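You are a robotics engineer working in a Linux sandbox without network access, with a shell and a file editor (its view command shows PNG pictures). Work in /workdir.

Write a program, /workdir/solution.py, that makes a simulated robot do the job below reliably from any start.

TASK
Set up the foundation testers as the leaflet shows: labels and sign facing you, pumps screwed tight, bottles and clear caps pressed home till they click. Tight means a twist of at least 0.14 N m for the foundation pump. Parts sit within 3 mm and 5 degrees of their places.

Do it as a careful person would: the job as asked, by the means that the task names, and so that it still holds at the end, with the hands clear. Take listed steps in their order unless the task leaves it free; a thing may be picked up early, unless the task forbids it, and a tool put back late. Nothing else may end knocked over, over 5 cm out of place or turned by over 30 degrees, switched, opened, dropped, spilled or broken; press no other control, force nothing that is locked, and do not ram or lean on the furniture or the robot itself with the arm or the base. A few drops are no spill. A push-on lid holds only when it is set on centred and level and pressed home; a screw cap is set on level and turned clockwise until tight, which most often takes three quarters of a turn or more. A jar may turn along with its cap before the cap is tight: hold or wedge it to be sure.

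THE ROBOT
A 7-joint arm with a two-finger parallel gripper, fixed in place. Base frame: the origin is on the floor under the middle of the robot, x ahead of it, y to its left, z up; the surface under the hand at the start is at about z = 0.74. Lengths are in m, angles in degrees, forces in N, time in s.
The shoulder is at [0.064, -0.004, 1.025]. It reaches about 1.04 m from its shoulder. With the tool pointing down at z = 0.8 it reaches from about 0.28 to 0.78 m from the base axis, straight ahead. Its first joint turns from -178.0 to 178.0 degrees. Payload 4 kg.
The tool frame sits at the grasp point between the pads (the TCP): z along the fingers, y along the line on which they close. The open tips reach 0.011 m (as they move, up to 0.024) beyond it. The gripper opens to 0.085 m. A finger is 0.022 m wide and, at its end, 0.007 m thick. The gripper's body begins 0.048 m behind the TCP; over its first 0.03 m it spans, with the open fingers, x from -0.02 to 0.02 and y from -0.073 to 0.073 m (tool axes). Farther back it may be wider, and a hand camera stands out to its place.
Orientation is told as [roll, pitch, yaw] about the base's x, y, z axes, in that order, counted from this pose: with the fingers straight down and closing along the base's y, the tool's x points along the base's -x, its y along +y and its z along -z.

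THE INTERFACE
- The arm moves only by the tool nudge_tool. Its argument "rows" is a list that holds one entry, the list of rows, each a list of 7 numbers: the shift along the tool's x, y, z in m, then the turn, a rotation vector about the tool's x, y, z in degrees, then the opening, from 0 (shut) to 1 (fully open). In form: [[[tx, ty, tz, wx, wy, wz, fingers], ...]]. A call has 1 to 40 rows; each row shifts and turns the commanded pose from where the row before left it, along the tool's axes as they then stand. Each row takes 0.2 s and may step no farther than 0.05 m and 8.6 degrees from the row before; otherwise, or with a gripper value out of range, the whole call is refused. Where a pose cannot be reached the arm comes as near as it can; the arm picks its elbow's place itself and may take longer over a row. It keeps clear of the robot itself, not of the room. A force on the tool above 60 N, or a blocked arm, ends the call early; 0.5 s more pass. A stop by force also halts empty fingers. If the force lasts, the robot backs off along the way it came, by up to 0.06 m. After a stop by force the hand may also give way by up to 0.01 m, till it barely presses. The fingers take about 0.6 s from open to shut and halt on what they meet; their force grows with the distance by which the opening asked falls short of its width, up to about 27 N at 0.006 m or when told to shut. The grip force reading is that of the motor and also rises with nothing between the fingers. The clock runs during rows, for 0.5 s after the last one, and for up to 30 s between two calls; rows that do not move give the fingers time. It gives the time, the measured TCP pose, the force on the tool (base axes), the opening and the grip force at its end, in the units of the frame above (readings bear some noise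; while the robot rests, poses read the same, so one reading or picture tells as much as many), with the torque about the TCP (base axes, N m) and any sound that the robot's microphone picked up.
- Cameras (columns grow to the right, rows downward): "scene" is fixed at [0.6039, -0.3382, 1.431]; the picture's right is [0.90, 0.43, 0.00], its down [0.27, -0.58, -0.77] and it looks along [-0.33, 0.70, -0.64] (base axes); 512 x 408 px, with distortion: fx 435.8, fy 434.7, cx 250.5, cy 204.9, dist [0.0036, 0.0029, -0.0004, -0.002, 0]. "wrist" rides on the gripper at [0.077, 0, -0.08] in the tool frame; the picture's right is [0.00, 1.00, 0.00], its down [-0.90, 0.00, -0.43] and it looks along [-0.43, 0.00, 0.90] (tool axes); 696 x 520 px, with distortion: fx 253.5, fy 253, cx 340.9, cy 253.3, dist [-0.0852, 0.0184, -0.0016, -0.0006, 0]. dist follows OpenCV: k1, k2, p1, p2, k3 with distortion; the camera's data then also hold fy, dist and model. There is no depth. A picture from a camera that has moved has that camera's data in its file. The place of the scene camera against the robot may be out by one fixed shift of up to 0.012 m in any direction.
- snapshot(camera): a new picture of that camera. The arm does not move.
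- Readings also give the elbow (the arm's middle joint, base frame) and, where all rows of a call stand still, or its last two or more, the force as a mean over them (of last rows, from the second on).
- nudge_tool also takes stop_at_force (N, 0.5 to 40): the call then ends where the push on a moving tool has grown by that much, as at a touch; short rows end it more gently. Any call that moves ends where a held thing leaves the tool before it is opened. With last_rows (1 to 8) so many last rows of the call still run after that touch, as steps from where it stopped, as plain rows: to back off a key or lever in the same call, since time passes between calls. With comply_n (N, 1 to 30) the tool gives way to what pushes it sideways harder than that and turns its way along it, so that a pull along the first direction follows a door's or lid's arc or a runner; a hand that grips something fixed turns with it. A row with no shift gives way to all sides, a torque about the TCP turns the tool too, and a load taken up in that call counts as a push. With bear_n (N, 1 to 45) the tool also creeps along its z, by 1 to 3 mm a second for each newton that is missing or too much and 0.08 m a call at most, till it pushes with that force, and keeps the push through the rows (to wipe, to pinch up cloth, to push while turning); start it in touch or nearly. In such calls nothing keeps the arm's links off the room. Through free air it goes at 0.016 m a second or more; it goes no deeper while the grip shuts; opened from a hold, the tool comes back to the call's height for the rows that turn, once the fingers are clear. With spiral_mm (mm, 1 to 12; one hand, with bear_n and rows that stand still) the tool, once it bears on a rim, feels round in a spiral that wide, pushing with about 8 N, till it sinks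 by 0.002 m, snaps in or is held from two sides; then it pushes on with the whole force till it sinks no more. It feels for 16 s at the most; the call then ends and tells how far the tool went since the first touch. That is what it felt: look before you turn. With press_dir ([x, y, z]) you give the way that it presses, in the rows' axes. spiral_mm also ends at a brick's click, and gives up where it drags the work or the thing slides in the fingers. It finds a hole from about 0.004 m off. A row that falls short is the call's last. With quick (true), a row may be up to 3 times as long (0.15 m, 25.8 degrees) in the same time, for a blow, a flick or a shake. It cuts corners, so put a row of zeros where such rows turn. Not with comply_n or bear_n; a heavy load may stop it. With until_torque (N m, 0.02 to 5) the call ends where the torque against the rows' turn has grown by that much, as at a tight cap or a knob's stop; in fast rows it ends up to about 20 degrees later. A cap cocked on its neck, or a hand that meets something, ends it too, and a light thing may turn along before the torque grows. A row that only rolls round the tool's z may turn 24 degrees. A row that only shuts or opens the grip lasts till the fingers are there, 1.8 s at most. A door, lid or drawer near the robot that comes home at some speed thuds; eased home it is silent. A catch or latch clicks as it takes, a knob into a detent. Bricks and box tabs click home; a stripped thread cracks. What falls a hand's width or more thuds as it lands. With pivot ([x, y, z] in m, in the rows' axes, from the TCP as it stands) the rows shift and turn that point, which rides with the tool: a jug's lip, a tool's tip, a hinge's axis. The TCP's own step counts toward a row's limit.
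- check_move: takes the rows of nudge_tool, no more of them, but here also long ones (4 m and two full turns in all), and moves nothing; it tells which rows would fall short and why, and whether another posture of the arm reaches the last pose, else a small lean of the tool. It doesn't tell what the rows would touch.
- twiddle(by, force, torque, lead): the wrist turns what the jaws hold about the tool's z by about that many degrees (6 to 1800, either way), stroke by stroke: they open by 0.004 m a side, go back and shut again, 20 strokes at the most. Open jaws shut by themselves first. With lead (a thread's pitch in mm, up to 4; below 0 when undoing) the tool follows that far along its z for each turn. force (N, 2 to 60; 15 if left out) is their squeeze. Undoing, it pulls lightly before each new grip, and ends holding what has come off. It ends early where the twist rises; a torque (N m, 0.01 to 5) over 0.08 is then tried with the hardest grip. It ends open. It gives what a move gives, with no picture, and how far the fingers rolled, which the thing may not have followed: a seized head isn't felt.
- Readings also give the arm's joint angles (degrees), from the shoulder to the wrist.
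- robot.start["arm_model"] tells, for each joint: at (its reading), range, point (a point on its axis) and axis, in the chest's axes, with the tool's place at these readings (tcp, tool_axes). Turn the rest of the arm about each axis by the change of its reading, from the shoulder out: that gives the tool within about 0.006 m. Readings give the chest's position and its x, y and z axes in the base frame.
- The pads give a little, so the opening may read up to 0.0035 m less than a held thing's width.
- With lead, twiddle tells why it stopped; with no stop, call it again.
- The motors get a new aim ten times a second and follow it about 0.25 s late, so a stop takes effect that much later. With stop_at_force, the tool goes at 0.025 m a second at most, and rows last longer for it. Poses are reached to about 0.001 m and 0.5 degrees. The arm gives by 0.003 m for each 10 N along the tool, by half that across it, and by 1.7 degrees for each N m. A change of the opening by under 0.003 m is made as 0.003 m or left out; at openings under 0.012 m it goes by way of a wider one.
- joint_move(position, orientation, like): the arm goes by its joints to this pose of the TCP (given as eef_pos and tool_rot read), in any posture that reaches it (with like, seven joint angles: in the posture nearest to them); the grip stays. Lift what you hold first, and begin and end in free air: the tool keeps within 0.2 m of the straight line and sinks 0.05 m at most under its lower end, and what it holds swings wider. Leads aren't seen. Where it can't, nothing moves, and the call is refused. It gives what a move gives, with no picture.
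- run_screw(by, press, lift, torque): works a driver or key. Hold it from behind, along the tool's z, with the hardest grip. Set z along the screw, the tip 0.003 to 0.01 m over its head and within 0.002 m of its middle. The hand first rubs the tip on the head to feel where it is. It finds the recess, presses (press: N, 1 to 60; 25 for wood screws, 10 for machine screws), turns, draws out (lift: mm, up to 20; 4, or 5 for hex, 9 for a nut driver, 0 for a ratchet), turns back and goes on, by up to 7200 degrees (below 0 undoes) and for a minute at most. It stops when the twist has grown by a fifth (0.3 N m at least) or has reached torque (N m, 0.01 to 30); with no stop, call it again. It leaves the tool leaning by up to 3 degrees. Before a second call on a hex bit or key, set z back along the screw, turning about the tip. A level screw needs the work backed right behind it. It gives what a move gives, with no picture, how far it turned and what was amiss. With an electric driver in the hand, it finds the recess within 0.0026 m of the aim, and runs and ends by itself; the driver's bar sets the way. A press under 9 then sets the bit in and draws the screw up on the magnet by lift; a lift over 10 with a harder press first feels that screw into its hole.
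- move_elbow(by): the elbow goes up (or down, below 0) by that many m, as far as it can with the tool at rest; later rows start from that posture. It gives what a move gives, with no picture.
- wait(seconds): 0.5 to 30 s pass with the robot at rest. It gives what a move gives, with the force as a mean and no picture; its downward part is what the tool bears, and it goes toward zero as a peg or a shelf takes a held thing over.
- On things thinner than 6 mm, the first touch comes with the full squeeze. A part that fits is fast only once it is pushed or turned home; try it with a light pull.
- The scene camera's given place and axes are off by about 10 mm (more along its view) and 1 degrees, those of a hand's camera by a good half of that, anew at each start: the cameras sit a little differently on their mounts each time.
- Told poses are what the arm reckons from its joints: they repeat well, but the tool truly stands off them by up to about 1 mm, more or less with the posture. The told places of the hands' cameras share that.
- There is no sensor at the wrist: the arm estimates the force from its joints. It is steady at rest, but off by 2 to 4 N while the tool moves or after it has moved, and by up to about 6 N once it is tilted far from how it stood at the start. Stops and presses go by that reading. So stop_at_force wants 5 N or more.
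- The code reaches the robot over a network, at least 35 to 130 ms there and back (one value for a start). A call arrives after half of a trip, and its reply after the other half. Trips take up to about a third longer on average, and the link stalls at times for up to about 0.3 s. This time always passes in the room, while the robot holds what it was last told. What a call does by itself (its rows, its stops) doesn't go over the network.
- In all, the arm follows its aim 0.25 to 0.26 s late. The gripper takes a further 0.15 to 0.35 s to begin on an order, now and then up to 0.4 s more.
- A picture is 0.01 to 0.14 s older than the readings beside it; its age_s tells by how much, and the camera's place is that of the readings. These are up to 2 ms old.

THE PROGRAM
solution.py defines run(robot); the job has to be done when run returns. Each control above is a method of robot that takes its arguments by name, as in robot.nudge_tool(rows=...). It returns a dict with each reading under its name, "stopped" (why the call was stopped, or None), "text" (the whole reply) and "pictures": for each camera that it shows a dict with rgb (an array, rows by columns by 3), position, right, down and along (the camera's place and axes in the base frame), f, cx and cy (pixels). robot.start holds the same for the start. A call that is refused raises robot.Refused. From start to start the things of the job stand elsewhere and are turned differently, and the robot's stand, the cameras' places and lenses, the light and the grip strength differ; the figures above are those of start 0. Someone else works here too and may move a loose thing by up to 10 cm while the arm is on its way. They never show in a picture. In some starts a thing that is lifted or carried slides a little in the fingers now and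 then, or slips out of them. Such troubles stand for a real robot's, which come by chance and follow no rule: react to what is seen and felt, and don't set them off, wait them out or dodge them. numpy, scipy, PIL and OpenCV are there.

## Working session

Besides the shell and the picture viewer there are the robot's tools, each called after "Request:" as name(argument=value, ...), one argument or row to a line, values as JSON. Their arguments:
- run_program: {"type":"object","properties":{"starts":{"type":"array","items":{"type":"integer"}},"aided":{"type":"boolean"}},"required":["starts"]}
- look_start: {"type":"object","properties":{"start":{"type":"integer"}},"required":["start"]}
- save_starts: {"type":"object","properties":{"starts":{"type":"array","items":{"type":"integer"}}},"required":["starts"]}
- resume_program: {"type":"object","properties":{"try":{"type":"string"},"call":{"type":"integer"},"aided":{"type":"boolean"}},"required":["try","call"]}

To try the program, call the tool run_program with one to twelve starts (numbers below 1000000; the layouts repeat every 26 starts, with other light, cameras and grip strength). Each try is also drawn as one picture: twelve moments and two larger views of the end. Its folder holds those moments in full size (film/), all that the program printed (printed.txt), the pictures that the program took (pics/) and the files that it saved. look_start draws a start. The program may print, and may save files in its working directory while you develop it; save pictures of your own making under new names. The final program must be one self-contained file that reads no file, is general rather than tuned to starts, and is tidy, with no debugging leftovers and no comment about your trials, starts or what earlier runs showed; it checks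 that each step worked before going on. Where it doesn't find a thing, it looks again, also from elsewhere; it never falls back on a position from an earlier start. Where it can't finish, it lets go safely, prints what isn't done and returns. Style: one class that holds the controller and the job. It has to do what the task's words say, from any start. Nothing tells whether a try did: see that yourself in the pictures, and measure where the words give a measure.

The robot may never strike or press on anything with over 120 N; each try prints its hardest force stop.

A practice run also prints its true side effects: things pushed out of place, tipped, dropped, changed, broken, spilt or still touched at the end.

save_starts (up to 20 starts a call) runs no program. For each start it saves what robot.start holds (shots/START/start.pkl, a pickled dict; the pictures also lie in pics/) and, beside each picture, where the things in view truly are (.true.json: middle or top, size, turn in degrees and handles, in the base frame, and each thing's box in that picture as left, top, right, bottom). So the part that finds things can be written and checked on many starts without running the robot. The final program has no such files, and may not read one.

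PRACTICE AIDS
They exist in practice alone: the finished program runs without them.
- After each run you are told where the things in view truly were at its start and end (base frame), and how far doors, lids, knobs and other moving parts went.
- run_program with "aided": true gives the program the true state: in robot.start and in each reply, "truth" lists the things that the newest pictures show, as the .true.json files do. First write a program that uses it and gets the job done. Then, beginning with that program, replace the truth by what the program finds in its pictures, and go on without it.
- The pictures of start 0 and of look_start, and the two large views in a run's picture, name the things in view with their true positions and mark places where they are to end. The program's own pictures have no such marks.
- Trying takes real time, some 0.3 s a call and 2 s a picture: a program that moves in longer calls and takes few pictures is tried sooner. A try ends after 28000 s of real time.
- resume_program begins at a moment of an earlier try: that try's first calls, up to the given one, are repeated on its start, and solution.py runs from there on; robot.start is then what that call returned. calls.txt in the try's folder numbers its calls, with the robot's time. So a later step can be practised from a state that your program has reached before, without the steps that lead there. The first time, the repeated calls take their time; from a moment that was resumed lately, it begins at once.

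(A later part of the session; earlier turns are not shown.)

```bash
cd /workdir; cat src/d_plan.py
```

```text
    # ---------------------------------------------------------------- choosing grips and places

    def at(self, x, y, z=0.0):
        """A point given in the tray's frame."""
        return self.tray.pos + self.tray.rot @ (x, y, z)

    @staticmethod
    def side_grip(part, hold, opening, lean, roll, spin):
        """The tool's poses at the side of parts, leaning toward their top, and how deep the tips go."""
        rot = part.rot @ turn(1, -90) @ turn(0, roll) @ turn(1, lean) @ turn(2, spin) @ FINGERS_DOWN
        point = part.pos + part.rot[..., 2] * hold
        corner = 0.011 * np.abs(rot[..., 2, 0]) + (opening / 2 + 0.008) * np.abs(rot[..., 2, 1])
        depth = np.minimum((point[..., 2] - ground(part) - 0.0025 - corner) / -rot[..., 2, 2], 0.012)
        return point + (depth - TIP)[..., None] * rot[..., 2], rot, depth

    @staticmethod
    def make_grip(part, cost, pos, rot, posture, opening, width, hover, lean=0.0, roll=0.0):
        """A grip, with where the part will sit in the tool's frame; the pads roll it square to them."""
        load = Record(item=part, pos=rot.T @ (part.pos - pos), rot=rot.T @ part.rot @ turn(2, roll),
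                      posture=posture, width=width, widest=width + 0.003)
        if part.kind == "bottle" and not stands(part):
            load.widest += width * abs(np.sin(np.radians(roll)))
        return Record(cost=cost, pos=pos, rot=rot, posture=posture, opening=opening, hover=hover, lean=lean, load=load)

    def side_grips(self, part, holds, leans):
        """The ways to take a part that lies or stands on its head, best first: one for each lean and spin."""
        best = {}
        obstacles = self.obstacles()
        for (hold, width, most_roll, across, extra), slack in product(holds, (0.02, 0.011, 0.006)):
            rolls = range(-most_roll, most_roll + 1, 5)
            if stands(part):
                rolls, leans, across = range(0, 360, 90 if part.kind == "bottle" else 30), (-37, -45, -55), 0
            lean, roll, spin = np.array(list(product((0,) if across else leans, rolls, (across, across + 180))), float).T
            opening = max(width + slack, 0.013)
            pos, rot, depth = self.side_grip(part, hold, opening, lean, roll, spin)
            squared = np.swapaxes(part.rot @ turn(2, roll), 1, 2)
            shut = self.ball_gap(apply(squared, pos - part.pos), squared @ rot, hand_balls(width)[0],
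                                 [thing(part.kind, np.zeros(3), np.eye(3))], floor=1.0)
            sound = np.flatnonzero((depth > 0.0025) & (shut > -0.002))
            cost, postures = self.rate(pos[sound], rot[sound], RISES, opening, obstacles)
            cost += extra + np.abs(roll[sound]) / 12 * (not stands(part)) + np.clip(0.006 - depth[sound], 0, 1) * 300
            for i, total, posture in zip(sound, cost, postures):
                key = lean[i], spin[i]
                if total < (best[key].cost if key in best else np.inf):
                    best[key] = self.make_grip(part, total, pos[i], rot[i], posture, opening, width, RISES[-1],
                                               lean[i], roll[i])
        return sorted(best.values(), key=lambda grip: grip.cost)

    def rated_grips(self, part, pos, rot, width, extra, rises):
        """Those of these grips that can be done, each with its handiest opening, best first."""
        openings = width + np.array([0.04, 0.02, 0.011, 0.006])
        costs, postures = zip(*(self.rate(pos, rot, rises, opening, self.obstacles()) for opening in openings))
        return sorted((self.make_grip(part, costs[best][i] + extra[i], pos[i], rot[i], postures[best][i],
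                                      openings[best], width, rises[-1])
                       for i, best in enumerate(np.argmin(costs, 0)) if np.isfinite(costs[best][i])),
                      key=lambda grip: grip.cost)

    def top_grips(self, part):
        """The ways to take an upright part from above; shutting along its doubtful way centres it."""
        height, width = TOP_HOLDS[part.kind]
        rot = pointing_down(bearing(part.rot[:, 0]) + np.arange(0, 360, 90 if part.kind == "bottle" else 15))
        extra = np.zeros(len(rot)) if part.doubt is None else 3 * np.abs(rot[..., 0] @ part.doubt)
        pos = np.tile(part.pos + (height + TIP) * UP, (len(rot), 1))
        return self.rated_grips(part, pos, rot, width, extra, RISES)

    def sign_grips(self):
        """The ways to take the sign by its upper edge or by a side edge."""
        _, height, thickness, half = SHAPES["sign"][0]
        spots = [(side, height - 0.02) for side in np.linspace(0.02 - half, half - 0.02, 7)]
        spots += [(sense * (half - 0.02), height - down) for sense in (1, -1) for down in (0.045, 0.07)]
        side, level, lean, heading = np.array([(*spot, lean, heading) for spot, lean, heading
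                                               in product(spots, range(-75, 76, 15), (90, -90))]).T
        rot = self.sign.rot @ turn(0, lean) @ pointing_down(heading)
        pads = self.sign.pos + np.outer(side, self.sign.rot[:, 1]) + np.outer(level, UP)
        return self.rated_grips(self.sign, pads + (0.012 - TIP) * rot[..., 2], rot, 2 * thickness,
                                40 * np.abs(side) + np.abs(lean) / 30, RISES[:-1])

    def best_release(self, load, part_pos, part_rot, opening, rises=RISES, extra=0.0):
        """Of these poses for a held part, the one that the hand reaches best, or None."""
        rot = part_rot @ load.rot.T
        pos = part_pos - rot @ load.pos
        cost, postures = self.rate(pos, rot, rises, opening, self.obstacles(load.item), load.posture)
        cost = cost + extra
        if not np.isfinite(cost).any():
            return None
        i = cost.argmin()
        return Record(cost=cost[i], pos=pos[i], rot=rot[i], posture=postures[i], opening=opening,
                      part_pos=part_pos[i], part_rot=part_rot[i], hover=rises[-1])

    def rack_place(self, kind, x):
        """Where a part's lower end is when it stands on the pump rack; a pump hangs in a hole by its collar."""
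        return self.rack.pos + self.rack.rot @ (x, 0, self.rack.shape[0][1] - COLLAR * (kind == "pump"))

    def rack_places(self, part):
        """The free places on the pump rack where this part could stand, and what a grip from above costs there."""
        rot = pointing_down(np.arange(0, 360, 30))
        height, width = TOP_HOLDS[part.kind]
        places = []
        for x in RACK_HOLES if part.kind == "pump" else RACK_SPOTS:
            place = self.rack_place(part.kind, x)
            if all(np.linalg.norm((middle(other) - place)[:2]) > 0.05
                   for other in self.loose if other is not part and on_rack(other)):
                pos = np.tile(place + (height + TIP) * UP, (len(rot), 1))
                cost = np.sort(self.rate(pos, rot, RISES, width + 0.02, self.obstacles(part))[0])[len(rot) // 2]
                places += [(place, cost)] * int(np.isfinite(cost))
        return places

    def stand_release(self, load, places):
        """Where and how to stand a held part on the pump rack, or None."""
        if not places:
            return None
        spins = np.arange(0, 360, 15.0)
        pos, cost = (np.repeat(values, len(spins), 0) for values in zip(*places))
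        return self.best_release(load, pos, np.tile(turn(2, spins), (len(places), 1, 1)), load.width + 0.018,
                                 RISES if load.item.kind == "pump" else RISES[:-1], cost - cost.min())

    def home_release(self, load, shade):
        """How to bring a held part to its place in the tray; for a pump, with room to turn the hand."""
        kind = load.item.kind
        place = self.at(*POCKETS[shade], SEATS[kind])
        rot = self.tray.rot @ turn(2, np.arange(0, 360, 360 if kind == "bottle" else 15))
        extra = 0.0
        if kind == "pump":
            pos = np.tile(place - rot[0] @ load.rot.T @ load.pos - THREAD_DEPTH * UP, (len(rot), 1))
            gaps = self.ball_gap(pos, rot @ load.rot.T, hand_balls(0)[1], self.obstacles(load.item))
            tightest = np.min([np.roll(gaps, step) for step in range(-8, 9)], 0)
            extra = 300 * np.clip(0.012 - tightest, 0, 1)
        return self.best_release(load, np.tile(place, (len(rot), 1)), rot, load.width + 0.012, RISES, extra)

    @staticmethod
    def best_plan(grips, release_for, count):
        """The cheapest of the first few grips for which there is a release, with that release, or None."""
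        plans = ((grip, release_for(grip)) for grip in grips)
        feasible = islice((plan for plan in plans if plan[1]), count)
        return min(feasible, key=lambda plan: plan[0].cost + plan[1].cost, default=None)

    def plan_fitting(self, part, shade):
        """A grip on an upright part, and the release at its place, or None."""
        return self.best_plan(self.top_grips(part), lambda grip: self.home_release(grip.load, shade), 4)

    def plan_sign(self, goal):
        """A grip on the sign, and a release that leaves it standing like this, or None."""
        return self.best_plan(self.sign_grips(), lambda grip: self.best_release(
            grip.load, goal.pos[None], goal.rot[None], grip.load.width + 0.012, RISES[:-1]), 12)

    def sign_in_rest(self):
        return thing("sign", self.rest.pos + REST_FLOOR * UP, self.rest.rot)

    def sign_in_slot(self, turned=0):
        return thing("sign", self.at(SLOT_X, 0, SEATS["sign"]), self.tray.rot @ turn(2, turned))

    def sign_is_parked(self):
        return self.sign is not None and distance_to(self.tray, self.sign.pos) < 0

    def plan_righting(self, part):
        """A leaning grip on a lying part, and a release that stands it on the rack, or None."""
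        plans = []
        places = self.rack_places(part)
        for grip in [] if stands(part) else self.side_grips(part, HOLDS[part.kind][:1], RIGHTING_LEANS):
            release = self.stand_release(grip.load, places)
            if release:
                grip.cost += release.cost + abs(grip.lean - 45) / 20
                plans.append((grip, release))
        return min(plans, key=lambda plan: plan[0].cost, default=None)

    def open_places(self, part):
        """Lying poses on the open table where a leaning grip on this part would be easy."""
        x, y, heading = np.array(list(product(np.arange(-0.175, -0.02, 0.025), np.arange(-0.15, 0.28, 0.03),
                                              range(0, 360, 20)))).T
        rot = lying(heading)
        centre = self.tray.pos + np.c_[x, y, np.full(len(x), RADIUS[part.kind])] @ self.tray.rot.T
        pos = centre - rot[..., 2] * LENGTH[part.kind] / 2
        obstacles = self.obstacles(part) + self.testers()
        spine = np.c_[np.zeros((5, 2)), np.linspace(0, LENGTH[part.kind], 5), np.full(5, RADIUS[part.kind])]
        room = self.ball_gap(pos, rot, spine, obstacles, floor=1.0)
        pos, rot, room = pos[room > 0.008], rot[room > 0.008], room[room > 0.008]
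        if not len(pos):
            return pos, rot, room
        hold, width = HOLDS[part.kind][0][:2]
        grips = (self.side_grip(thing(part.kind, pos, rot), hold, width + 0.02, 42.0, 0.0, spin) for spin in (0.0, 180.0))
        cost = np.minimum(*(self.rate(*grip[:2], RISES, width + 0.02, obstacles)[0] + 0.5 * i
                            for i, grip in enumerate(grips)))
        cost += 2 * np.clip(1 - room / 0.03, 0, 1) + 2 * np.linalg.norm(pos - part.pos, axis=1)
        order = [i for i in np.argsort(cost)[:120] if np.isfinite(cost[i])]
        return pos[order], rot[order], cost[order]

    def plan_shift(self, part):
        """A grip on a part and a release that lays it down in the open, or None."""
        grips = self.side_grips(part, HOLDS[part.kind], SHIFTING_LEANS)
        pos, rot, extra = self.open_places(part) if grips else ([], [], [])
        plans = ((grip, self.best_release(grip.load, pos, rot, grip.opening, extra=extra))
                 for grip in sorted(grips, key=lambda grip: grip.cost + abs(grip.lean) / 40) if len(pos))
        return min(islice((plan for plan in plans if plan[1]), 6), default=None,
                   key=lambda plan: plan[0].cost + abs(plan[0].lean) / 40 + plan[1].cost / 2)

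    def plan_drag(self, part):
        """A pose of the shut finger tips on a lying part's back, and the way into more room, or None."""
        obstacles = self.obstacles(part)
        waist = part.pos + WAIST[part.kind] * part.rot[:, 2]
        ways = turn(2, np.arange(0, 360, 15))[..., 0]
        spine = np.linspace(part.pos, part.pos + LENGTH[part.kind] * part.rot[:, 2], 5)
        room = sum(self.gap(spine + reach * ways[:, None], np.zeros(5), [grown(item, 0.008) for item in obstacles])
                   - np.maximum(distance_to(self.table, (waist + 3 * reach * ways) * (1, 1, 0) + TABLE_Z * UP), 0)
                   for reach in (0.005, 0.015))
        way = ways[room.argmax()]
        lean, heading = np.array(list(product((0, 10, 20), range(0, 360, 15))), float).T
        rot = Rotation.from_rotvec(np.outer(lean, np.cross(UP, way)), degrees=True).as_matrix() @ pointing_down(heading)
        pos = waist + (RADIUS[part.kind] + 0.011 * np.sin(np.radians(lean)))[:, None] * UP - TIP * rot[..., 2]
        cost, postures = self.rate(pos, rot, RISES, 0.0, obstacles)
        cost += self.rate(pos + DRAG * way, rot, RISES, 0.0, obstacles)[0] + lean / 5 + 2 * np.abs(rot[..., 1] @ way)
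        i = cost.argmin()
        return Record(pos=pos[i], rot=rot[i], posture=postures[i], way=way) if np.isfinite(cost[i]) else None

    def testers(self):
        """The room that the finished testers will take."""
        return [thing("tester", self.at(*pocket), self.tray.rot) for pocket in POCKETS.values()]

    def grip_cost(self, part, fitted, sign):
        """What the easiest grip on a lying part would cost with these things in the tray, and the sign there."""
        before = self.fitted, self.sign
        self.fitted, self.sign = fitted, sign
        grips = self.side_grips(part, HOLDS[part.kind], SHIFTING_LEANS)
        self.fitted, self.sign = before
        return grips[0].cost if grips else np.inf

    def will_be_hemmed_in(self, part):
        """Whether a part is much easier to take now than it will be with the testers standing."""
        if stands(part) or min(distance_to(tester, middle(part)) for tester in self.testers()) > 0.13:
            return False
        now, later = (self.grip_cost(part, fitted, self.sign) for fitted in (self.fitted, self.testers()))
        return later > max(now + 1.5, 4)

    def barred_by_sign(self, part):
        """Whether a part can only be taken with the sign out of its rest."""
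        if stands(part) or distance_to(self.rest, middle(part)) > 0.15:
            return False
        barred, free = (self.grip_cost(part, self.fitted, sign) for sign in (self.sign_in_rest(), self.sign_in_slot()))
        return barred > max(free + 5, 12)
```

```bash
cd /workdir; cat src/e_see.py
```

```text
    # ---------------------------------------------------------------- seeing

    def hand_view(self, picture):
        """A view of the hand's camera, with the fingers and what they hold masked out."""
        view = make_view(picture, self.mount_error, self.red_gain)
        fingers = hand_balls(self.width)[0]
        masks = np.split(fingers[fingers[:, 2] > -0.045], 2) + ([self.load_balls(self.load)] if self.load else [])
        for balls in masks:
            around = balls[:, None, :3] + (balls[:, None, 3:] + 0.004) * np.vstack([np.eye(3), -np.eye(3)])
            pixels = project(view, around.reshape(-1, 3) @ self.rot.T + self.pos)
            cv2.fillConvexPoly(view.hidden, cv2.convexHull(pixels.astype(np.int32)), 1)
        view.hidden[HAND_ROW:] = 1
        return view

    def snapshot(self):
        return self.hand_view(self.robot.snapshot(camera="wrist")["pictures"]["wrist"])

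    def shows_table(self, view, points, items):
        """Whether the rays through these points would reach the table past the given things."""
        way = points - view.pos
        free = way[..., 2] < 0
        if self.table:
            free &= in_line_of_sight(self.table, view.pos, points)
        for item in items:
            if item.kind != "keep out" and free.any():
                free[free] = ~in_line_of_sight(item, view.pos, points[free])
        return free

    def in_sight(self, view, points, items):
        """Whether none of these things stands between the camera and the points."""
        clear = np.ones(points.shape[:-1], bool)
        for item in items:
            if item.kind != "keep out":
                clear &= ~in_line_of_sight(item, points, view.pos)
        return clear

    def find_edges(self, view, item, reach, standing_for):
        """Where a thing's outline is seen, and how many points were looked for.

        It is looked for against the table; that of a part that has gone astray, against anything.
        """
        points, directions, normals = outline(view, item)
        beside, others = points + 0.002 * normals, self.obstacles(item, standing_for)
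        if item.astray:
            wanted = self.in_sight(view, beside, others) & ~in_line_of_sight(item, view.pos, beside)
            image, least = view.logs, 0.04
        else:
            wanted = self.shows_table(view, beside, [grown(other, 0.002) for other in others] + [item])
            image, least = np.maximum(view.blueness, -0.1), 0.045 * TABLE_BLUENESS
        if item.kind == "tray":
            # Its glossy sides mirror the table, and black has no hue to speak of.
            wanted &= points[:, 2] > TABLE_Z + item.shape[0][1] - 1e-4
            image, least = view.rgb[..., 2] - view.rgb[..., 0], 2.25
        if not wanted.any():
            return np.zeros((0, 3)), np.zeros((0, 2)), np.zeros((0, 2)), 0
        points, directions, normals = points[wanted], directions[wanted], normals[wanted]
        pixels = project(view, points)
        across = unit(project(view, points + 1e-3 * directions) - pixels)[:, ::-1] * (1, -1)
        across *= np.sign(((project(view, points + 1e-3 * normals) - pixels) * across).sum(1))[:, None]
        offsets, slopes = find_steps(view, image, pixels, across, reach)
        seen = slopes > least
        return points[seen], (pixels + offsets[:, None] * across)[seen], across[seen], np.isfinite(slopes).sum()

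    def fit(self, item, views, reaches=(5, 3, 2), calibrate=False, standing_for=None):
        """Shift and turn a thing, and mend the camera's mount if asked, till its outline meets the edges.

        It gets its support, the share of its outline that was confirmed, and its weight, the evidence for it.
        A part that lies astray may also be raised and sloped.
        """
        def motion(values):
            lift, slope = values[4:] if sloping else (0, 0)
            rot = turn(2, values[2]) @ item.rot @ turn(1, slope) @ item.rot.T
            return rot, pivot + (values[0], values[1], lift) - rot @ pivot

        def misses(values):
            if calibrate:
                for view in views:
                    remount(view, values[4:])
            rot, shift = motion(values)
            return values[3] + np.concatenate([((project(view, points @ rot.T + shift) - pixels) * across).sum(1)
                                               for view, (points, pixels, across, _) in zip(views, edges)])

        sloping = item.astray and not stands(item)
        scale = np.array([0.003, 0.003, 3, 0.3] + ([0.01] * 3 + [0.02] * 3) * calibrate + [0.002, 3] * int(sloping))
        for reach in reaches:
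            pivot = middle(item)
            edges = [self.find_edges(view, item, reach, standing_for) for view in views]
            start = np.r_[np.zeros(4), self.mount_error] if calibrate else np.zeros(len(scale))
            values = least_squares(lambda v: np.r_[misses(v), 0.3 * v / scale], start,
                                   loss="soft_l1", f_scale=0.3, x_scale=scale, max_nfev=15).x
            confirmed, looked_for = (np.abs(misses(values)) < 0.6 * reach).sum(), sum(edge[3] for edge in edges)
            rot, shift = motion(values)
            item.pos, item.rot = rot @ item.pos + shift, rot @ item.rot
            item.support = confirmed / max(looked_for, 1)
            item.weight = confirmed - CHANCE_SUPPORT * looked_for
            if calibrate:
                self.mount_error = values[4:]
        return item

    def spot_tray(self, view):
        """The dark oblong on the blue table in one picture, roughly, and how well it fits."""
        steps = np.arange(-1, 1, 2 * CELL)
        cells = np.stack(np.meshgrid(steps[len(steps) // 3:], steps, [TABLE_Z + 0.02], indexing="ij"), -1)[:, :, 0]
        blue = view.blueness > 0.6 * TABLE_BLUENESS
        grey = view.rgb.mean(2)
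        dark = (grey < 0.8 * np.median(grey[blue])) & ~blue if blue.any() else blue
        blue, dark = (np.nan_to_num(sample(view, np.float32(mask), project(view, cells))) for mask in (blue, dark))
        steps = np.arange(-40, 41) * 2 * CELL
        patch = np.stack(np.meshgrid(steps, steps, [0.015], indexing="ij"), -1)[:, :, 0]
        best = 0, None
        for heading in range(-90, 90, 5):
            distance = distance_to(thing("tray", (0, 0, 0), turn(2, heading)), patch)
            inside, around = np.float32(distance < 0), np.float32((distance > 0.012) & (distance < 0.04))
            score = cv2.filter2D(dark, -1, inside / inside.sum()) * cv2.filter2D(blue, -1, around / around.sum())
            if score.max() > best[0]:
                pos = cells.reshape(-1, 3)[score.argmax()] - 0.02 * UP
                best = score.max(), thing("tray", pos, turn(2, heading + 180 * (turn(2, heading)[:, 0] @ pos < 0)))
        return best

    def map_table(self, views, known):
        """A map in the tray's frame of how solid each cell is (NaN if unseen), and in how many views."""
        x, y = np.arange(-0.3, 0.32, CELL), np.arange(-0.42, 0.42, CELL)
        cells = np.stack(np.meshgrid(x, y, [MAP_HEIGHT], indexing="ij"), -1)[:, :, 0] @ self.tray.rot.T + self.tray.pos
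        solid = np.full(cells.shape[:2], np.nan, np.float32)
        count = np.zeros(cells.shape[:2], int)
        for view in views:
            here = 1 - sample(view, view.blueness, project(view, cells)) / TABLE_BLUENESS
            seen = np.isfinite(here)
            seen[seen] = self.shows_table(view, cells[seen], [grown(item, 0.003) for item in known])
            solid[seen] = np.fmin(solid[seen], here[seen])
            count += seen
        return cells, solid, count

    def place_model(self, model, cell, heading):
        """A copy of a model that stands at the origin, moved to a cell of the map."""
        rot = self.tray.rot @ turn(2, heading)
        return thing(model.kind, cell - MAP_HEIGHT * UP + rot @ model.pos, rot @ model.rot, model.shape)

    def find_fixtures(self, views):
        """Find the table's edges, the leaflet, the pump rack and the sign in its rest."""
        parked = self.sign if self.sign_is_parked() else None
        self.table = self.rack = self.rest = self.sign = None
        self.surroundings = []
        cells, solid, _ = self.map_table(views, [self.tray])
        blue = cv2.morphologyEx(np.uint8(solid < 0.4), cv2.MORPH_OPEN, np.ones((7, 7), np.uint8))
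        labels = cv2.connectedComponents(blue)[1]
        top = (cells[labels == np.bincount(labels[labels > 0]).argmax()] - self.tray.pos) @ self.tray.rot
        low, high = np.percentile(top, [0.05, 99.95], axis=0)
        self.table = thing("table", self.at(*(low + high)[:2] / 2), self.tray.rot,
                           ((-0.001, 0, *(high - low)[:2] / 2),))
        on_table = distance_to(self.table, cells - MAP_HEIGHT * UP) < 0.001
        evidence = np.float32(np.nan_to_num(2 * np.clip(solid, 0, 1) - 1) * on_table)
        for kind, headings in (("leaflet", range(-12, 13, 3)), ("rack", range(-30, 31, 5)), ("rest", range(-45, 46, 5))):
            model = thing(kind, (0, 0, 0), np.eye(3), LEAFLET_FOOT if kind == "leaflet" else None)
            score, heading = match(evidence, model, headings, 0.012)
            best = np.unravel_index(score.argmax(), score.shape)
            item = self.place_model(model, cells[best], heading[best])
            if kind == "leaflet":
                item.pos -= item.rot[:, 0] * LEAFLET_FOOT[0][2]
                item.rot = item.rot @ turn(1, LEAFLET_LEAN)
                item.shape = SHAPES[kind]
                item.pos += item.rot[:, 0] * item.shape[0][2]
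                self.surroundings = [item, *self.beyond_table(high[0], low[1])]
            else:
                setattr(self, kind, item)
            evidence[distance_to(item, cells) < 0.004] = 0
        self.sign = parked or self.sign_in_rest()
        self.fit(self.rack, views, (8, 5, 3, 2))
        self.fit(self.rest, views, (8, 5, 3, 2))
        self.sign = parked or self.sign_in_rest()

    def keep_out(self, xs, ys, height):
        """A block that stands on the table's plane, between limits given in the tray's frame."""
        return thing("keep out", self.at(np.mean(xs), np.mean(ys)), self.tray.rot,
                     ((0, height, np.ptp(xs) / 2, np.ptp(ys) / 2),))

    def beyond_table(self, rear, right):
        """The wall behind the table, and the nearer and the farther things on the next table."""
        return [self.keep_out((rear - 0.005, 1), (-1.5, 1.5), 1.2),
                self.keep_out((-0.5, -0.05), (-1, right - 0.055), 0.2),
                self.keep_out((-0.5, 1), (-1, right - 0.135), 0.3)]

    def guesses(self, cells, solid):
        """Poses of parts that might explain what a map shows."""
        def peaks(score, least):
            places = np.argwhere((score > least) & (score == cv2.dilate(score, np.ones((11, 11)))))
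            return sorted(map(tuple, places), key=lambda place: -score[place])[:6]

        solid = np.clip(solid, 0, 1)
        for kind in ("bottle", "pump"):
            score, heading = match(np.nan_to_num(2 * solid - 1), flat(kind), range(0, 360, 10), 0.008)
            for place in peaks(score, 0.2):
                yield from (self.place_model(flat(kind), cells[place], heading[place] + flip) for flip in (0, 180))
        model = thing("bottle", (0, 0, 0), np.eye(3))
        score, heading = match(np.nan_to_num(2 * solid - 1), model, range(0, 90, 10), 0.008)
        yield from (self.place_model(model, cells[place], heading[place]) for place in peaks(score, 0.5))
        opaque = cv2.dilate(cv2.erode(np.uint8(solid > 0.85), np.ones((2, 2))), np.ones((5, 5))) > 0
        faint = np.where(opaque, 0, np.minimum(np.nan_to_num(solid), 0.45))
        model = thing("cap", (0, 0, 0), np.eye(3))
        for place in peaks(match(faint, model, [0], 0.014)[0], 0.04):
            yield self.place_model(model, cells[place], 0)
            yield from (self.place_model(flat("cap"), cells[place], heading) for heading in range(0, 180, 45))

    def may_be(self, part):
        """Whether a guess has enough to go on, is of a kind that is missing, and lies apart from the known parts."""
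        spine = part.pos + np.outer(np.linspace(0.15, 0.85, 5), part.rot[:, 2] * LENGTH[part.kind])
        apart = all(distance_to(other, spine).min() > 0.003 for other in self.loose)
        return apart and part.weight > LIKELY_WEIGHT and self.missing(part.kind) > 0

    def find_parts(self, views, parked):
        """Find the loose parts on the table: of guesses that overlap, the best confirmed one stands."""
        self.loose = list(parked)
        cells, solid, _ = self.map_table(views, self.obstacles())
        guesses = [self.fit(guess, views, (5, 3)) for guess in self.guesses(cells, solid)]
        guesses = [self.fit(guess, views, (3, 2)) for guess in guesses if guess.support > 0.3]
        for part in sorted(guesses, key=lambda guess: -guess.weight):
            if self.may_be(part):
                self.loose.append(part)
        for part in self.loose[len(parked):]:
            self.fit(part, views, (3, 2))
            self.note_tone(part, views)

    def seats_of(self, kind):
        """The holes in which a part may have come to stand."""
        seats = [self.at(*POCKETS[shade], SEATS[kind]) for shade in self.wanted(kind)]
        if kind == "pump":
            seats += [self.rack_place(kind, x) for x in RACK_HOLES]
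        return [thing(kind, seat, self.tray.rot) for seat in seats]

    def strays(self, kind, views):
        """Lists of likely poses of a part: on the rack, on the tray, and wherever the table does not show bare."""
        cells, solid, _ = self.map_table(views, self.obstacles())
        cells, solid = cells[::2, ::2] - MAP_HEIGHT * UP, solid[::2, ::2]
        fields = [edge_field(view) for view in views]
        near_table = distance_to(self.table, cells + 0.03 * self.tray.rot[:, 1]) < 0.001
        floor = (near_table | (distance_to(self.table, cells) < 0.001)) & ~(solid < (0.12 if kind == "cap" else 0.6))
        tops = np.vstack([cells[distance_to(item, cells + 0.01 * UP) < 0] + item.shape[0][1] * UP
                          for item in (self.rack, self.tray)])
        for spots, slopes, found in ((tops, (0,), self.seats_of(kind)), (cells[floor], (0, 22, -22), [])):
            for item in self.obstacles():
                if item.kind != "keep out":
                    spots = spots[distance_to(item, spots + RADIUS[kind] * UP) > 0.8 * RADIUS[kind]]
            models = list(resting(kind, slopes))
            tiles = np.round((spots - self.tray.pos) @ self.tray.rot / 0.15)
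            poses = [self.best_pose(models, spots[(tiles == tile).all(1)], views, fields)
                     for tile in np.unique(tiles, axis=0)]
            found += [part for _, part in sorted(poses, key=lambda pose: -pose[0])[:8]]
            for part in found:
                part.astray = True
                self.fit(part, views, (5, 4, 3, 2, 2))
            yield sorted(found, key=lambda part: -part.weight)

    def best_pose(self, models, spots, views, fields):
        """The one of these models that best fits the edges at one of these spots, and its score."""
        centre = spots.mean(0)
        parts = [thing(model.kind, model.pos + centre, model.rot) for model in models]
        scores = np.zeros((len(parts), len(spots)))
        sights = [self.in_sight(view, spots + 0.015 * UP, self.obstacles())
                  & np.isfinite(sample(view, view.blueness, project(view, spots[None]))[0]) for view in views]
        worth = [sight.mean() / np.linalg.norm(view.pos - centre) for view, sight in zip(views, sights)]
        for i in np.argsort(worth)[-5:]:
            for score, part in zip(scores, parts):
                score += sights[i] * agreement(views[i], fields[i], part, spots - centre)
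        model, spot = np.unravel_index(scores.argmax(), scores.shape)
        parts[model].pos += spots[spot] - centre
        return scores.max(), parts[model]

    def colours(self, view, item, points):
        """The colours on a patch of a thing's surface, or None where it is not all in sight."""
        colours = sample(view, view.rgb, project(view, points))
        ends = points[[0, 0, -1, -1], [0, -1, 0, -1]]
        seen = self.in_sight(view, ends, self.obstacles(item)).all() and np.isfinite(colours).all()
        return colours + 1 if seen else None

    def note_tone(self, part, views):
        """Note how pale a bottle's best lit face is against the table: much blue and little yellow."""
        if part.kind != "bottle":
            return
        for view, spin in product(views, range(0, 360, 90)):
            rot = part.rot @ turn(2, spin)
            points = patch(part.pos, rot, 0.018, (-0.011, 0.011), (0.012, 0.055), 0.004)
            seen = rot[2, 0] > -0.5 + (not stands(part)) and unit(view.pos - points[0, 0]) @ rot[:, 0] > 0.3
            colours = self.colours(view, part, points) if seen else None
            table = view.rgb[view.blueness > 0.75 * TABLE_BLUENESS][::7]
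            if colours is not None and len(table):
                _, green, blue = np.log(np.median(colours, (0, 1)) / np.median(table, 0))
                part.tones.append(2 * blue - green)

    def name_shades(self):
        """Share the shades that are still wanted among the loose bottles."""
        bottles = [part for part in self.loose if part.kind == "bottle"]
        wanted = [shade for shade in POCKETS if shade not in self.home["bottle"]]
        tones = [np.percentile(part.tones, 20) if part.tones else np.nan for part in bottles]
        best = min(permutations(wanted, len(bottles)),
                   key=lambda shades: np.nansum([(TONES[shade] - tone) ** 2 for shade, tone in zip(shades, tones)]))
        for part, shade in zip(bottles, best):
            part.shade = shade

    def print_on_face(self, view, bottle, rot):
        """How much fine print there is on that face of a bottle toward which rot's x points."""
        colours = self.colours(view, bottle, patch(bottle.pos, rot, 0.018, (-0.012, 0.012), (0.014, 0.056), 0.0005))
        if colours is None:
            return np.nan
        fine = cv2.GaussianBlur(np.log(colours.mean(2) + 10), (0, 0), 1.2)
        detail = fine - cv2.GaussianBlur(fine, (0, 0), 4)
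        return np.abs(detail - detail.mean(0)).mean()

    @staticmethod
    def end_fullness(view, cap, end):
        """How full a cap's tint is just inside an end (0 or 1) seen edge on; at the shut end it is fainter."""
        across = unit(np.cross(cap.pos - view.pos, cap.rot[:, 2]))
        along = end * LENGTH["cap"] + (1 - 2 * end) * np.arange(-0.007, 0.011, 0.00025)
        points = cap.pos + along[:, None, None] * cap.rot[:, 2] + np.linspace(-0.011, 0.011, 45)[:, None] * across
        tint = np.log(sample(view, view.rgb, project(view, points)) + 12) @ (1, 1, -2)
        profile = np.sort(tint, 1)[:, 12:-8].mean(1)
        outside, inside = profile[:12].mean(), profile[-16:].mean()
        if not inside - outside > 0.05:
            return np.nan
        profile = (profile - outside) / (inside - outside)
        edge = np.flatnonzero(profile[:-14] < 0.3)[-1]
        return profile[edge + 8:edge + 14].mean()
```

```bash
cd /workdir; cat src/f_look.py
```

```text
    # ---------------------------------------------------------------- looking about

    def look(self, target, eyes, extra, subject=None, facing=None):
        """A view of a point from the handiest of these places for the camera, or None."""
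        free = np.ones(len(eyes), bool)
        for item in self.obstacles(subject) if facing is None else []:
            free &= ~in_line_of_sight(item, target, eyes) | (item.kind == "keep out")
        if not free.any():
            return None
        index, heading, tilt = np.array(list(product(np.flatnonzero(free), range(0, 360, 15), range(-30, 31, 15)))).T
        rot = pointing_down(heading) @ turn(1, tilt)
        sight = apply(np.swapaxes(rot, 1, 2), target - eyes[index]) @ CAMERA_AXES
        across, down = np.degrees(np.arctan2(sight[:, :2], sight[:, 2:])).T
        extra = extra[index] + np.abs(tilt) / 20 + (across / 30) ** 2
        if facing is not None:
            extra += np.abs(wrap(heading - facing)) / 20
        framed = np.flatnonzero((np.abs(across) < 42) & (down > -34) & (down < 4))
        pos, rot = (eyes[index] - rot @ (CAMERA + CAMERA_AXES @ self.mount_error[:3]))[framed], rot[framed]
        cost, postures = self.rate(pos, rot, (0,), FULL_OPENING, [grown(item, 0.008) for item in self.obstacles()])
        cost += extra[framed]
        if not np.isfinite(cost).any():
            return None
        if self.opening < FULL_OPENING:
            self.set_opening(FULL_OPENING)
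        self.travel(*(values[cost.argmin()] for values in (pos, rot, postures)))
        return self.snapshot()

    def look_down(self, x, y, height, facing):
        """A view of the table from a place in the tray's frame, or from one nearer or higher."""
        eye = self.at(x, y, height)
        inward, higher = np.array(list(product((0, 0.04, 0.08, 0.14), (0, 0.03, 0.07)))).T
        eyes = eye - np.outer(inward, unit(eye * (1, 1, 0))) + np.outer(higher, UP)
        facing += bearing(self.tray.rot[:, 0])
        target = eye - turn(2, facing) @ (0.2 * height, 0, height)
        return self.look(target, eyes, 30 * (inward + higher), facing=facing)

    def look_across(self, item, point, side, distances=(0.13, 0.16, 0.2, 0.25, 0.3)):
        """A view of a point on a thing from the given side, or else from above or the other side."""
        slant, distance = np.array(list(product((25, 12, 38, 0, -15, -30), distances))).T
        ways = np.outer(np.sin(np.radians(slant)), side) + np.outer(np.cos(np.radians(slant)), UP)
        return self.look(point, point + distance[:, None] * ways, np.abs(slant - 25) / 20 + 20 * distance, item)

    def find_tray(self):
        """Find the tray roughly in the scene or from where the hand is, then better from above."""
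        for _ in range(3):
            self.red_gain, self.mount_error = None, np.zeros(6)
            scene = make_view(self.robot.snapshot(camera="scene")["pictures"]["scene"], np.zeros(6))
            score, self.tray = max(self.spot_tray(scene), self.spot_tray(self.snapshot()), key=lambda spot: spot[0])
            if score > 0.4:
                self.surroundings = [self.keep_out((-0.5, 1), (-0.6, 0.6), 0.18), *self.beyond_table(0.25, -0.3)]
                view = self.look_down(*HIGH_VIEWS[0])
                score, self.tray = self.spot_tray(view) if view else (0, None)
                if score > 0.4 and self.fit(self.tray, [view], (14, 14, 10, 5)).support > 0.7:
                    self.red_gain = view.red_gain
                    self.surroundings.append(self.keep_out((0.21, 1), (-0.5, 0.5), 0.3))
                    return
            self.move(self.aim_pos + (-0.03, -0.06, 0.04))
        raise RuntimeError("the tray was not found")

    def views_from(self, places):
        return [view for view in (self.look_down(*place) for place in places) if view]

    def views_of_blind_spots(self, views):
        """More views, of those parts of the table that the given ones show least."""
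        cells, _, count = self.map_table(views, self.obstacles())
        blind = (count < 2 + self.setbacks // 2) & (distance_to(self.table, cells - MAP_HEIGHT * UP) < 0.001)
        for item in self.obstacles():
            blind &= distance_to(item, cells) > 0.008
        blind = cv2.blur(np.float32(blind), (25, 25))
        heading, slant, distance = np.array(list(product(range(0, 360, 30), (8, 20, 35, 50), (0.22, 0.28, 0.36)))).T
        ways = distance[:, None] * (turn(2, heading) @ turn(1, slant))[..., 2]
        more = []
        for _ in range(4):
            target = cells.reshape(-1, 3)[blind.argmax()]
            blind[np.linalg.norm(cells - target, axis=-1) < 0.1] = 0
            for side in (1, -1):
                more.append(self.look(target, target + ways, 5 * distance + 6 * side * (ways @ self.tray.rot[:, 1])))
        return [view for view in more if view]

    def missing(self, kind):
        return len(POCKETS) - len(self.home[kind]) - sum(part.kind == kind for part in self.loose)

    def survey(self):
        """Look the whole table over; the first time, also learn how the camera sits on the hand."""
        first = self.table is None
        if first:
            self.find_tray()
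        else:
            self.surroundings.append(self.keep_out((-0.25, 0.3), (-0.35, 0.35), 0.15))
        parked = [part for part in self.loose if on_rack(part)]
        views = self.views_from(HIGH_VIEWS)
        if first and self.fit(self.tray, views, (14, 10, 5, 3, 2), calibrate=True).support < 0.7:
            raise RuntimeError("the views of the tray do not agree")
        self.find_fixtures(views)
        if first:
            views += self.views_from(LOW_VIEWS)
            self.fit(self.tray, views, (3, 2, 2), calibrate=True)
            self.find_fixtures(views)
        self.find_parts(views, parked)
        if self.doubtful() or any(self.missing(kind) for kind in LENGTH):
            self.search(views, parked)
        self.name_shades()
        self.surveyed = True

    def doubtful(self):
        return [part for part in self.loose if not on_rack(part) and part.weight < SURE_WEIGHT]

    def search(self, views, parked):
        """Look more closely for the parts that do not show plainly, keeping clear of what may stand on the rack."""
        self.surroundings.append(thing("keep out", self.rack.pos, self.rack.rot, ((0.06, 0.15, 0.095, 0.04),)))
        views = views + self.views_of_blind_spots(views)
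        self.find_parts(views, parked)
        for part in self.doubtful():
            self.confirm(part)
        for kind in LENGTH:
            lists = self.strays(kind, views)
            while self.missing(kind) and (guesses := next(lists, None)) is not None:
                for part in filter(self.may_be, guesses[:4]):
                    self.loose.append(part)
                    self.note_tone(part, views)
                    self.confirm(part)
                    part.astray = not stands(part)
        self.surroundings.pop()

    def confirm(self, part):
        """Keep a part only if it shows from near by too."""
        views = [view for view in self.end_views(part, 1) if view]
        if self.fit(twin(part), views, (5, 3, 2), standing_for=part).support < 0.55 if views else part.astray:
            self.forget(part)

    def end_views(self, part, sense):
        """A close view across each end of a part, from opposite sides."""
        side = sense * np.cross(part.rot[:, 0 if stands(part) else 2], UP)
        return [self.look_across(part, part.pos + end * LENGTH[part.kind] * part.rot[:, 2], side * (1 - 2 * end))
                for end in (0, 1)]

    def inspect(self, part):
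        """Look at a loose part from near by, to settle how it lies and which end is which."""
        views = self.end_views(part, 1)
        seen = [view for view in views if view]
        options = [twin(part) for _ in range(1 + (part.kind != "cap" and not stands(part)))]
        for option in options[1:]:
            reverse(option)
        if seen:
            reaches = (5, 3, 2) if part.astray else (12, 8, 5, 3)
            best = max((self.fit(option, seen, reaches, standing_for=part) for option in options),
                       key=lambda option: option.weight)
            if best.weight < 0 or np.linalg.norm(middle(best) - middle(part)) > 0.012:
                self.forget(part)
                raise RuntimeError(f"the {part.kind} is not where it was seen")
            part.pos, part.rot = best.pos, best.rot
        self.note_tone(part, seen)
        self.name_shades()
        if part.kind == "cap" and not (stands(part) or part.way_known or part.astray):
            self.find_open_end(part, views)

    def find_open_end(self, cap, views):
        """Turn a lying cap's frame so that its z runs from the open end to the shut one."""
        lead = 0
        for sense in (-1, 1, 0):
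            fullness = [self.end_fullness(view, cap, end) if view else np.nan for end, view in enumerate(views)]
            lead += np.nansum((np.array(fullness) - END_FULLNESS) * (1, -1))
            if abs(lead) > 0.1 or not sense:
                break
            views = self.end_views(cap, sense)
        if lead < 0:
            reverse(cap)
        cap.way_known = True

    def check_still_there(self, item):
        """See from where the hand is that a thing has not been moved."""
        seen = self.fit(twin(item), [self.snapshot()], (6, 4), standing_for=item)
        shift = np.linalg.norm(middle(seen) - middle(item))
        if seen.weight < -8 or (seen.weight > 8 and shift > 0.008):
            raise RuntimeError(f"the {item.kind} has been moved")

    def look_round(self, part):
        """Look at an upright part from four sides, to settle where it stands; gives the views."""
        sides = part.rot @ turn(2, np.arange(0, 360, 90))
        sides = sides[np.argsort(wrap(bearing(sides[..., 0]) - bearing(part.pos)))]
        heading, slant, distance = np.array(list(product((0, -18, 18), (45, 55, 35), (0.12, 0.15, 0.19)))).T
        ways = distance[:, None] * (turn(2, heading) @ turn(1, slant))[..., 2]
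        extra = np.abs(heading) / 30 + np.abs(slant - 48) / 15 + 25 * distance
        targets = part.pos + sides @ (RADIUS[part.kind], 0, WAIST[part.kind])
        views = [self.look(target, target + ways @ rot.T, extra, part) for target, rot in zip(targets, sides)]
        views = [view for view in views if view]
        seen = twin(part)
        if views and self.fit(seen, views, (25, 16, 8, 5, 3), standing_for=part).weight < -8:
            self.forget(part)
            raise RuntimeError(f"the {part.kind} does not stand where it was left")
        if views and seen.weight > 8:
            part.pos, part.rot = seen.pos, seen.rot
        return views

    def find_label(self, bottle):
        """Look at the faces of an upright bottle, and turn its frame so that the label faces -x."""
        views = self.look_round(bottle)
        faces = bottle.rot @ turn(2, np.arange(0, 360, 90))
        scores = np.full(len(faces), np.nan)
        for view in views:
            face = (faces[..., 0] @ (view.pos - bottle.pos)).argmax()
            scores[face] = self.print_on_face(view, bottle, faces[face])
        blank = np.sort(scores[np.isfinite(scores)])[:-1]
        if len(blank) < 2 or np.nanmax(scores) < max(0.01, 1.5 * blank.max()):
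            return False
        bottle.rot = faces[np.nanargmax(scores)] @ turn(2, 180)
        return True

    def inspect_sign(self):
        """Look at both ends of the sign from near by, to settle where it stands in its rest."""
        front, length = -self.sign.rot[:, 0], self.sign.rot[:, 1] * SHAPES["sign"][0][3]
        views = [self.look_across(self.sign, self.sign.pos + end * length + 0.05 * UP, side * front, (0.2, 0.24, 0.3))
                 for end, side in ((1, 1), (1, -1), (-1, -1), (-1, 1))]
        views = [view for view in views if view]
        if not views or self.fit(self.sign, views, (12, 8, 5, 3)).weight < 0:
            raise RuntimeError("the sign is not where it was seen")
```

```bash
cd /workdir; cat src/g_job.py; cat src/final_run.txt
```

```text
    # ---------------------------------------------------------------- handling

    def take(self, grip):
        """Take a part and lift it clear."""
        part = grip.load.item
        if grip.opening > self.opening:
            self.set_opening(grip.opening)
        self.travel(grip.pos + grip.hover * UP, grip.rot, grip.posture)
        if grip.opening < self.opening:
            self.set_opening(grip.opening)
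        if part is self.sign or not on_rack(part):
            self.check_still_there(self.rest if part is self.sign else part)
        self.move(grip.pos, stop_at_force=12)
        if self.pos[2] - grip.pos[2] > 0.003:
            self.move(grip.pos, step=0.003, stop_at_force=10)
        if self.pos[2] - grip.pos[2] > 0.003:
            raise RuntimeError(f"the fingers met something on their way to the {part.kind}")
        self.set_opening(0)
        if not max(grip.load.width - 0.004, 0.001) < self.width < grip.load.widest:
            self.set_opening(grip.opening)
            raise RuntimeError(f"the fingers did not get the {part.kind}")
        self.load = grip.load
        self.load.pos = self.load.pos + self.rot.T @ (grip.pos - self.pos) * (1, 0, 1)
        self.load.origin = Record(pos=self.pos.copy(), rot=grip.rot, posture=grip.posture, opening=grip.opening,
                                  part_pos=part.pos, part_rot=part.rot, hover=grip.hover)
        self.rise(grip.hover, step=0.012)

    def carry(self, release):
        """Bring the held part over its place."""
        release.pos = release.part_pos - release.rot @ self.load.pos
        self.travel(release.pos + release.hover * UP, release.rot, release.posture)

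    def height_over(self, release):
        return self.pos[2] - release.pos[2]

    def feel_down(self, release, height):
        """Lower the held part to a height over its place, or till it meets something; gives its height."""
        for _ in range(2):
            goal = np.r_[self.aim_pos[:2], release.pos[2] + height]
            if not self.move(goal, step=0.003, stop_at_force=6)["stopped"] or self.height_over(release) < 0.003:
                break
        return self.height_over(release)

    def feel_into(self, release, mouth):
        """Lower a pump's dip tube or the sign's edge into a hole, feeling about for its mouth."""
        kind = self.load.item.kind
        across = unit(self.rot[:, 1] * (1, 1, 0))
        inside = max(mouth - 0.022, 0.004)
        for probe in PROBES[kind]:
            shift = 0.001 * (probe[0] * np.cross(across, UP) + probe[1] * across)
            self.settle(release.pos + shift + (mouth + 0.01) * UP)
            if self.feel_down(release, inside) < inside + 0.004:
                break
            self.rise(mouth + 0.01 - self.height_over(release), step=0.015)
        else:
            raise RuntimeError(f"the {kind} did not find its hole")
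        if kind == "pump":
            self.move(release.pos + 0.01 * UP, step=0.003, stop_at_force=8)

    def press(self, force, **options):
        self.send([STILL] * 15, bear_n=force, **options)

    def let_go(self, release):
        """Open the fingers, note where the part stays, and draw the hand away."""
        load, self.load = self.load, None
        load.item.pos, load.item.rot = release.part_pos, release.part_rot
        load.item.doubt = np.cross(self.rot[:, 1], UP)
        load.item.astray &= release is load.origin
        self.set_opening(release.opening)
        self.rise(release.hover, step=0.015)

    def put(self, release):
        """Set the held part down, gently."""
        kind = self.load.item.kind
        self.carry(release)
        if release.part_pos[2] > TABLE_Z + 0.05 or (kind == "pump" and release.part_rot[2, 2] > 0.5):
            self.check_still_there(self.rack)
        if kind in PARKING_MOUTHS and release.part_rot[2, 2] > 0.5:
            self.feel_into(release, PARKING_MOUTHS[kind])
        else:
            self.settle(release.pos + SLIDE * UP)
        if not -0.015 < self.feel_down(release, -0.018) < SLIDE:
            raise RuntimeError(f"the {kind} did not come down where it should")
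        self.let_go(release)

    def turn_on_rack(self, bottle):
        """Stand a bottle anew, turned, so that its faces can be seen."""
        grips = self.top_grips(bottle)
        release = grips and self.stand_release(grips[0].load, self.rack_places(bottle))
        if release:
            self.take(grips[0])
            self.put(release)

    def drag(self, part):
        """Draw a lying part a little way out of a tight spot, with the shut finger tips on its back."""
        plan = not stands(part) and self.plan_drag(part)
        if not plan:
            raise RuntimeError(f"no grip was found on the {part.kind}")
        self.set_opening(0)
        self.travel(plan.pos + RISES[-1] * UP, plan.rot, plan.posture)
        self.move(plan.pos + 0.01 * UP, stop_at_force=12)
        self.move(plan.pos - 0.006 * UP, step=0.002, stop_at_force=5)
        step = np.r_[self.rot.T @ plan.way * DRAG / 10, 0, 0, 0]
        self.send([STILL] * 3 + [step] * 10, bear_n=6, press_dir=(self.rot.T @ -UP).tolist())
        self.rise(RISES[-1], step=0.01)

    def stand_up(self, part):
        """Stand a part upright on the rack, by way of the open table if it lies awkwardly."""
        for _ in range(4):
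            self.inspect(part)
            if upright(part):
                return
            plan = (part.kind != "cap" or part.way_known) and self.plan_righting(part)
            shift = (not plan or plan[0].cost > 8) and self.plan_shift(part)
            if plan and (not shift or plan[0].cost < shift[0].cost + 3):
                self.take(plan[0])
                return self.put(plan[1])
            neighbours = [other for other in self.loose if other is not part and not stands(other)
                          and np.linalg.norm(middle(other) - middle(part)) < 0.1]
            shift = shift or next(filter(None, map(self.plan_shift, neighbours)), None)
            if not shift:
                break
            self.take(shift[0])
            self.put(shift[1])
        self.drag(part)
        raise RuntimeError(f"the {part.kind} lay too tight for a grip")

    def lay_out(self, part):
        """Lay a part down in the open, if there is a way to."""
        self.inspect(part)
        shift = self.plan_shift(part)
        if shift:
            self.take(shift[0])
            self.put(shift[1])

    def move_sign(self, goal):
        self.inspect_sign()
        plan = self.plan_sign(goal)
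        if not plan:
            raise RuntimeError("the hand cannot move the sign")
        self.take(plan[0])
        self.put(plan[1])

    def make_room(self):
        """Lay out in the open the parts that the sign bars, and those that the testers would hem in.

        Meanwhile the sign waits back to front in the tray, the only other place where it stands safely.
        """
        for part in list(self.loose):
            if self.barred_by_sign(part):
                if not self.sign_is_parked():
                    self.move_sign(self.sign_in_slot(turned=180))
                self.lay_out(part)
        if self.sign_is_parked():
            self.move_sign(self.sign_in_rest())
        for part in list(self.loose) if self.wanted("bottle") else []:
            if self.will_be_hemmed_in(part) and self.plan_shift(part):
                self.lay_out(part)

    def recover(self):
        """After a setback: put back what is held and draw the hand away."""
        if self.load:
            try:
                self.rise(np.clip(TABLE_Z + 0.24 - self.pos[2], 0, RISES[-1]), step=0.015)
                self.put(self.load.origin)
            except RuntimeError:
                self.set_down_here()
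        self.hold_here()
        self.rise(np.clip(TABLE_Z + 0.22 - self.pos[2], 0, 0.08), stop_at_force=20)

    def set_down_here(self):
        """Lower what is held till it rests on something, and let go."""
        load, self.load = self.load, None
        if load:
            self.move(np.r_[self.aim_pos[:2], TABLE_Z + 0.025], step=0.004, stop_at_force=7)
            self.set_opening(load.width + 0.02)
            self.forget(load.item)

    # ---------------------------------------------------------------- the job

    def bring_home(self, part, plan):
        """Take an upright part or the sign and hold it over its seat."""
        if not plan:
            raise RuntimeError(f"the hand cannot bring the {part.kind} to its place")
        grip, release = plan
        self.take(grip)
        self.carry(release)
        self.clicked = False
        return release

    def click_home(self, release):
        """Press the held part home till it clicks; if the grip does not serve, the finger tips press on its top."""
        part = self.load.item
        if self.height_over(release) > 0.012:
            self.press(24, spiral_mm=5)
        if not self.clicked:
            if self.height_over(release) > 0.012:
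                raise RuntimeError(f"the {part.kind} did not find its seat")
            self.press(26)
        self.let_go(release)
        if not self.clicked:
            self.set_opening(0)
            self.move(part.pos + (LENGTH[part.kind] + TIP + 0.002) * UP, stop_at_force=10)
            self.press(36)
            self.rise(0.03)
        if not self.clicked:
            raise RuntimeError(f"the {part.kind} did not click home")

    def seat_bottle(self, bottle, shade):
        if not self.find_label(bottle):
            self.turn_on_rack(bottle)
            if not self.find_label(bottle):
                raise RuntimeError("the bottle's label was not found")
        release = self.bring_home(bottle, self.plan_fitting(bottle, shade))
        self.settle(release.pos + (MOUTHS["bottle"] + SLIDE) * UP)
        self.feel_down(release, 0.003)
        self.click_home(release)

    def twist(self, degrees, **options):
        """Turn the pump by the wrist's strokes; gives how far the fingers rolled."""
        lead = THREAD_PITCH_MM * np.sign(degrees)
        reply = self.take_reading(self.robot.twiddle(by=degrees, force=25, lead=float(lead), **options))
        self.hold_here()
        return abs(reply["fingers rolled"])

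    def screw_on_pump(self, pump, shade):
        release = self.bring_home(pump, self.plan_fitting(pump, shade))
        self.feel_into(release, MOUTHS["pump"])
        if self.feel_down(release, -0.003) > 0.004:
            self.press(9, spiral_mm=4)
        if self.height_over(release) > 0.012:
            raise RuntimeError("the pump's collar did not reach the thread")
        self.set_opening(self.load.width + 0.008)
        self.settle(release.pos)
        self.set_opening(0)
        self.press(5)
        load, self.load = self.load, None
        rolls = [self.twist(1200, torque=PUMP_TORQUE)]
        while rolls[-1] > 40 and len(rolls) < 4:
            rolls.append(self.twist(360, torque=PUMP_TORQUE))
        self.load = load
        if rolls[-1] > 40 or sum(rolls) < 200:
            self.twist(-1200)
            self.set_opening(0)
            raise RuntimeError("the pump did not screw tight")
        release.part_pos = release.part_pos - THREAD_DEPTH * UP
        self.let_go(release)

    def push_on_cap(self, cap, shade):
        release = self.bring_home(cap, self.plan_fitting(cap, shade))
        self.settle(release.pos + (MOUTHS["cap"] + SLIDE) * UP)
        if self.feel_down(release, 0.003) > MOUTHS["cap"] - 0.005:
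            self.rise(0.02, step=0.01)
            self.put(self.load.origin)
            reverse(cap)
            raise RuntimeError("the cap is the wrong way up")
        self.click_home(release)

    def set_up_sign(self):
        self.inspect_sign()
        release = self.bring_home(self.sign, self.plan_sign(self.sign_in_slot()))
        self.feel_into(release, MOUTHS["sign"])
        self.move(self.aim_pos + SIGN_LEAN * self.tray.rot[:, 0])
        if abs(self.feel_down(release, -0.008)) > 0.006:
            raise RuntimeError("the sign did not go down into its slot")
        self.let_go(release)
        self.home["sign"].append("slot")

    def wanted(self, kind):
        """The pockets that are ready for a part of this kind and still lack it."""
        ready = {"bottle": POCKETS, "pump": self.home["bottle"], "cap": self.home["pump"], "sign": ["slot"]}[kind]
        return [shade for shade in ready if shade not in self.home[kind]]

    def fit_next(self, kind):
        """Bring one more part of a kind to its place: an upright one, or else the handiest."""
        if kind == "sign":
            return self.set_up_sign()
        if self.setbacks % 3 < 2:
            self.make_room()
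        parts = [part for part in self.loose if part.kind == kind]
        if not parts:
            raise RuntimeError(f"no loose {kind} was found")
        plans = [None if stands(part) else self.plan_righting(part) for part in parts]
        costs = [-1 if stands(part) else plan[0].cost if plan else 50 + self.chance.random()
                 for part, plan in zip(parts, plans)]
        part = parts[np.argmin(costs)]
        if not upright(part) or not on_rack(part):
            self.stand_up(part)
        elif kind != "bottle":
            self.look_round(part)
        shade = part.shade or self.wanted(kind)[0]
        {"bottle": self.seat_bottle, "pump": self.screw_on_pump, "cap": self.push_on_cap}[kind](part, shade)
        self.forget(part)
        self.fitted.append(part)
        self.home[kind].append(shade)

    def do_step(self, kind):
        """One step of the leaflet; after a setback the table is looked over and the step taken up again."""
        self.setbacks = 0
        while self.wanted(kind) and self.setbacks < MOST_SETBACKS:
            try:
                if not self.surveyed:
                    self.survey()
                self.fit_next(kind)
                self.setbacks = 0
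            except (RuntimeError, self.robot.Refused) as setback:
                print(f"Setback: {setback}.")
                self.setbacks += 1
                self.surveyed = False
                self.recover()

    def withdraw(self):
        """Take the hand well clear of the work."""
        try:
            if self.table and self.look_down(*HIGH_VIEWS[0]):
                return
        except (RuntimeError, self.robot.Refused):
            self.hold_here()
        self.rise(np.clip(TABLE_Z + 0.27 - self.pos[2], 0, 0.05), stop_at_force=15)

    def do_job(self):
        for kind in self.home:
            self.do_step(kind)
        self.withdraw()
        left = [f"the {shade} {kind}" for kind in LENGTH for shade in POCKETS if shade not in self.home[kind]]
        left += ["the sign"] * (not self.home["sign"])
        print(f"Not done: {', '.join(left)}." if left else "The testers are set up.")


def run(robot):
    TesterJob(robot).do_job()
```

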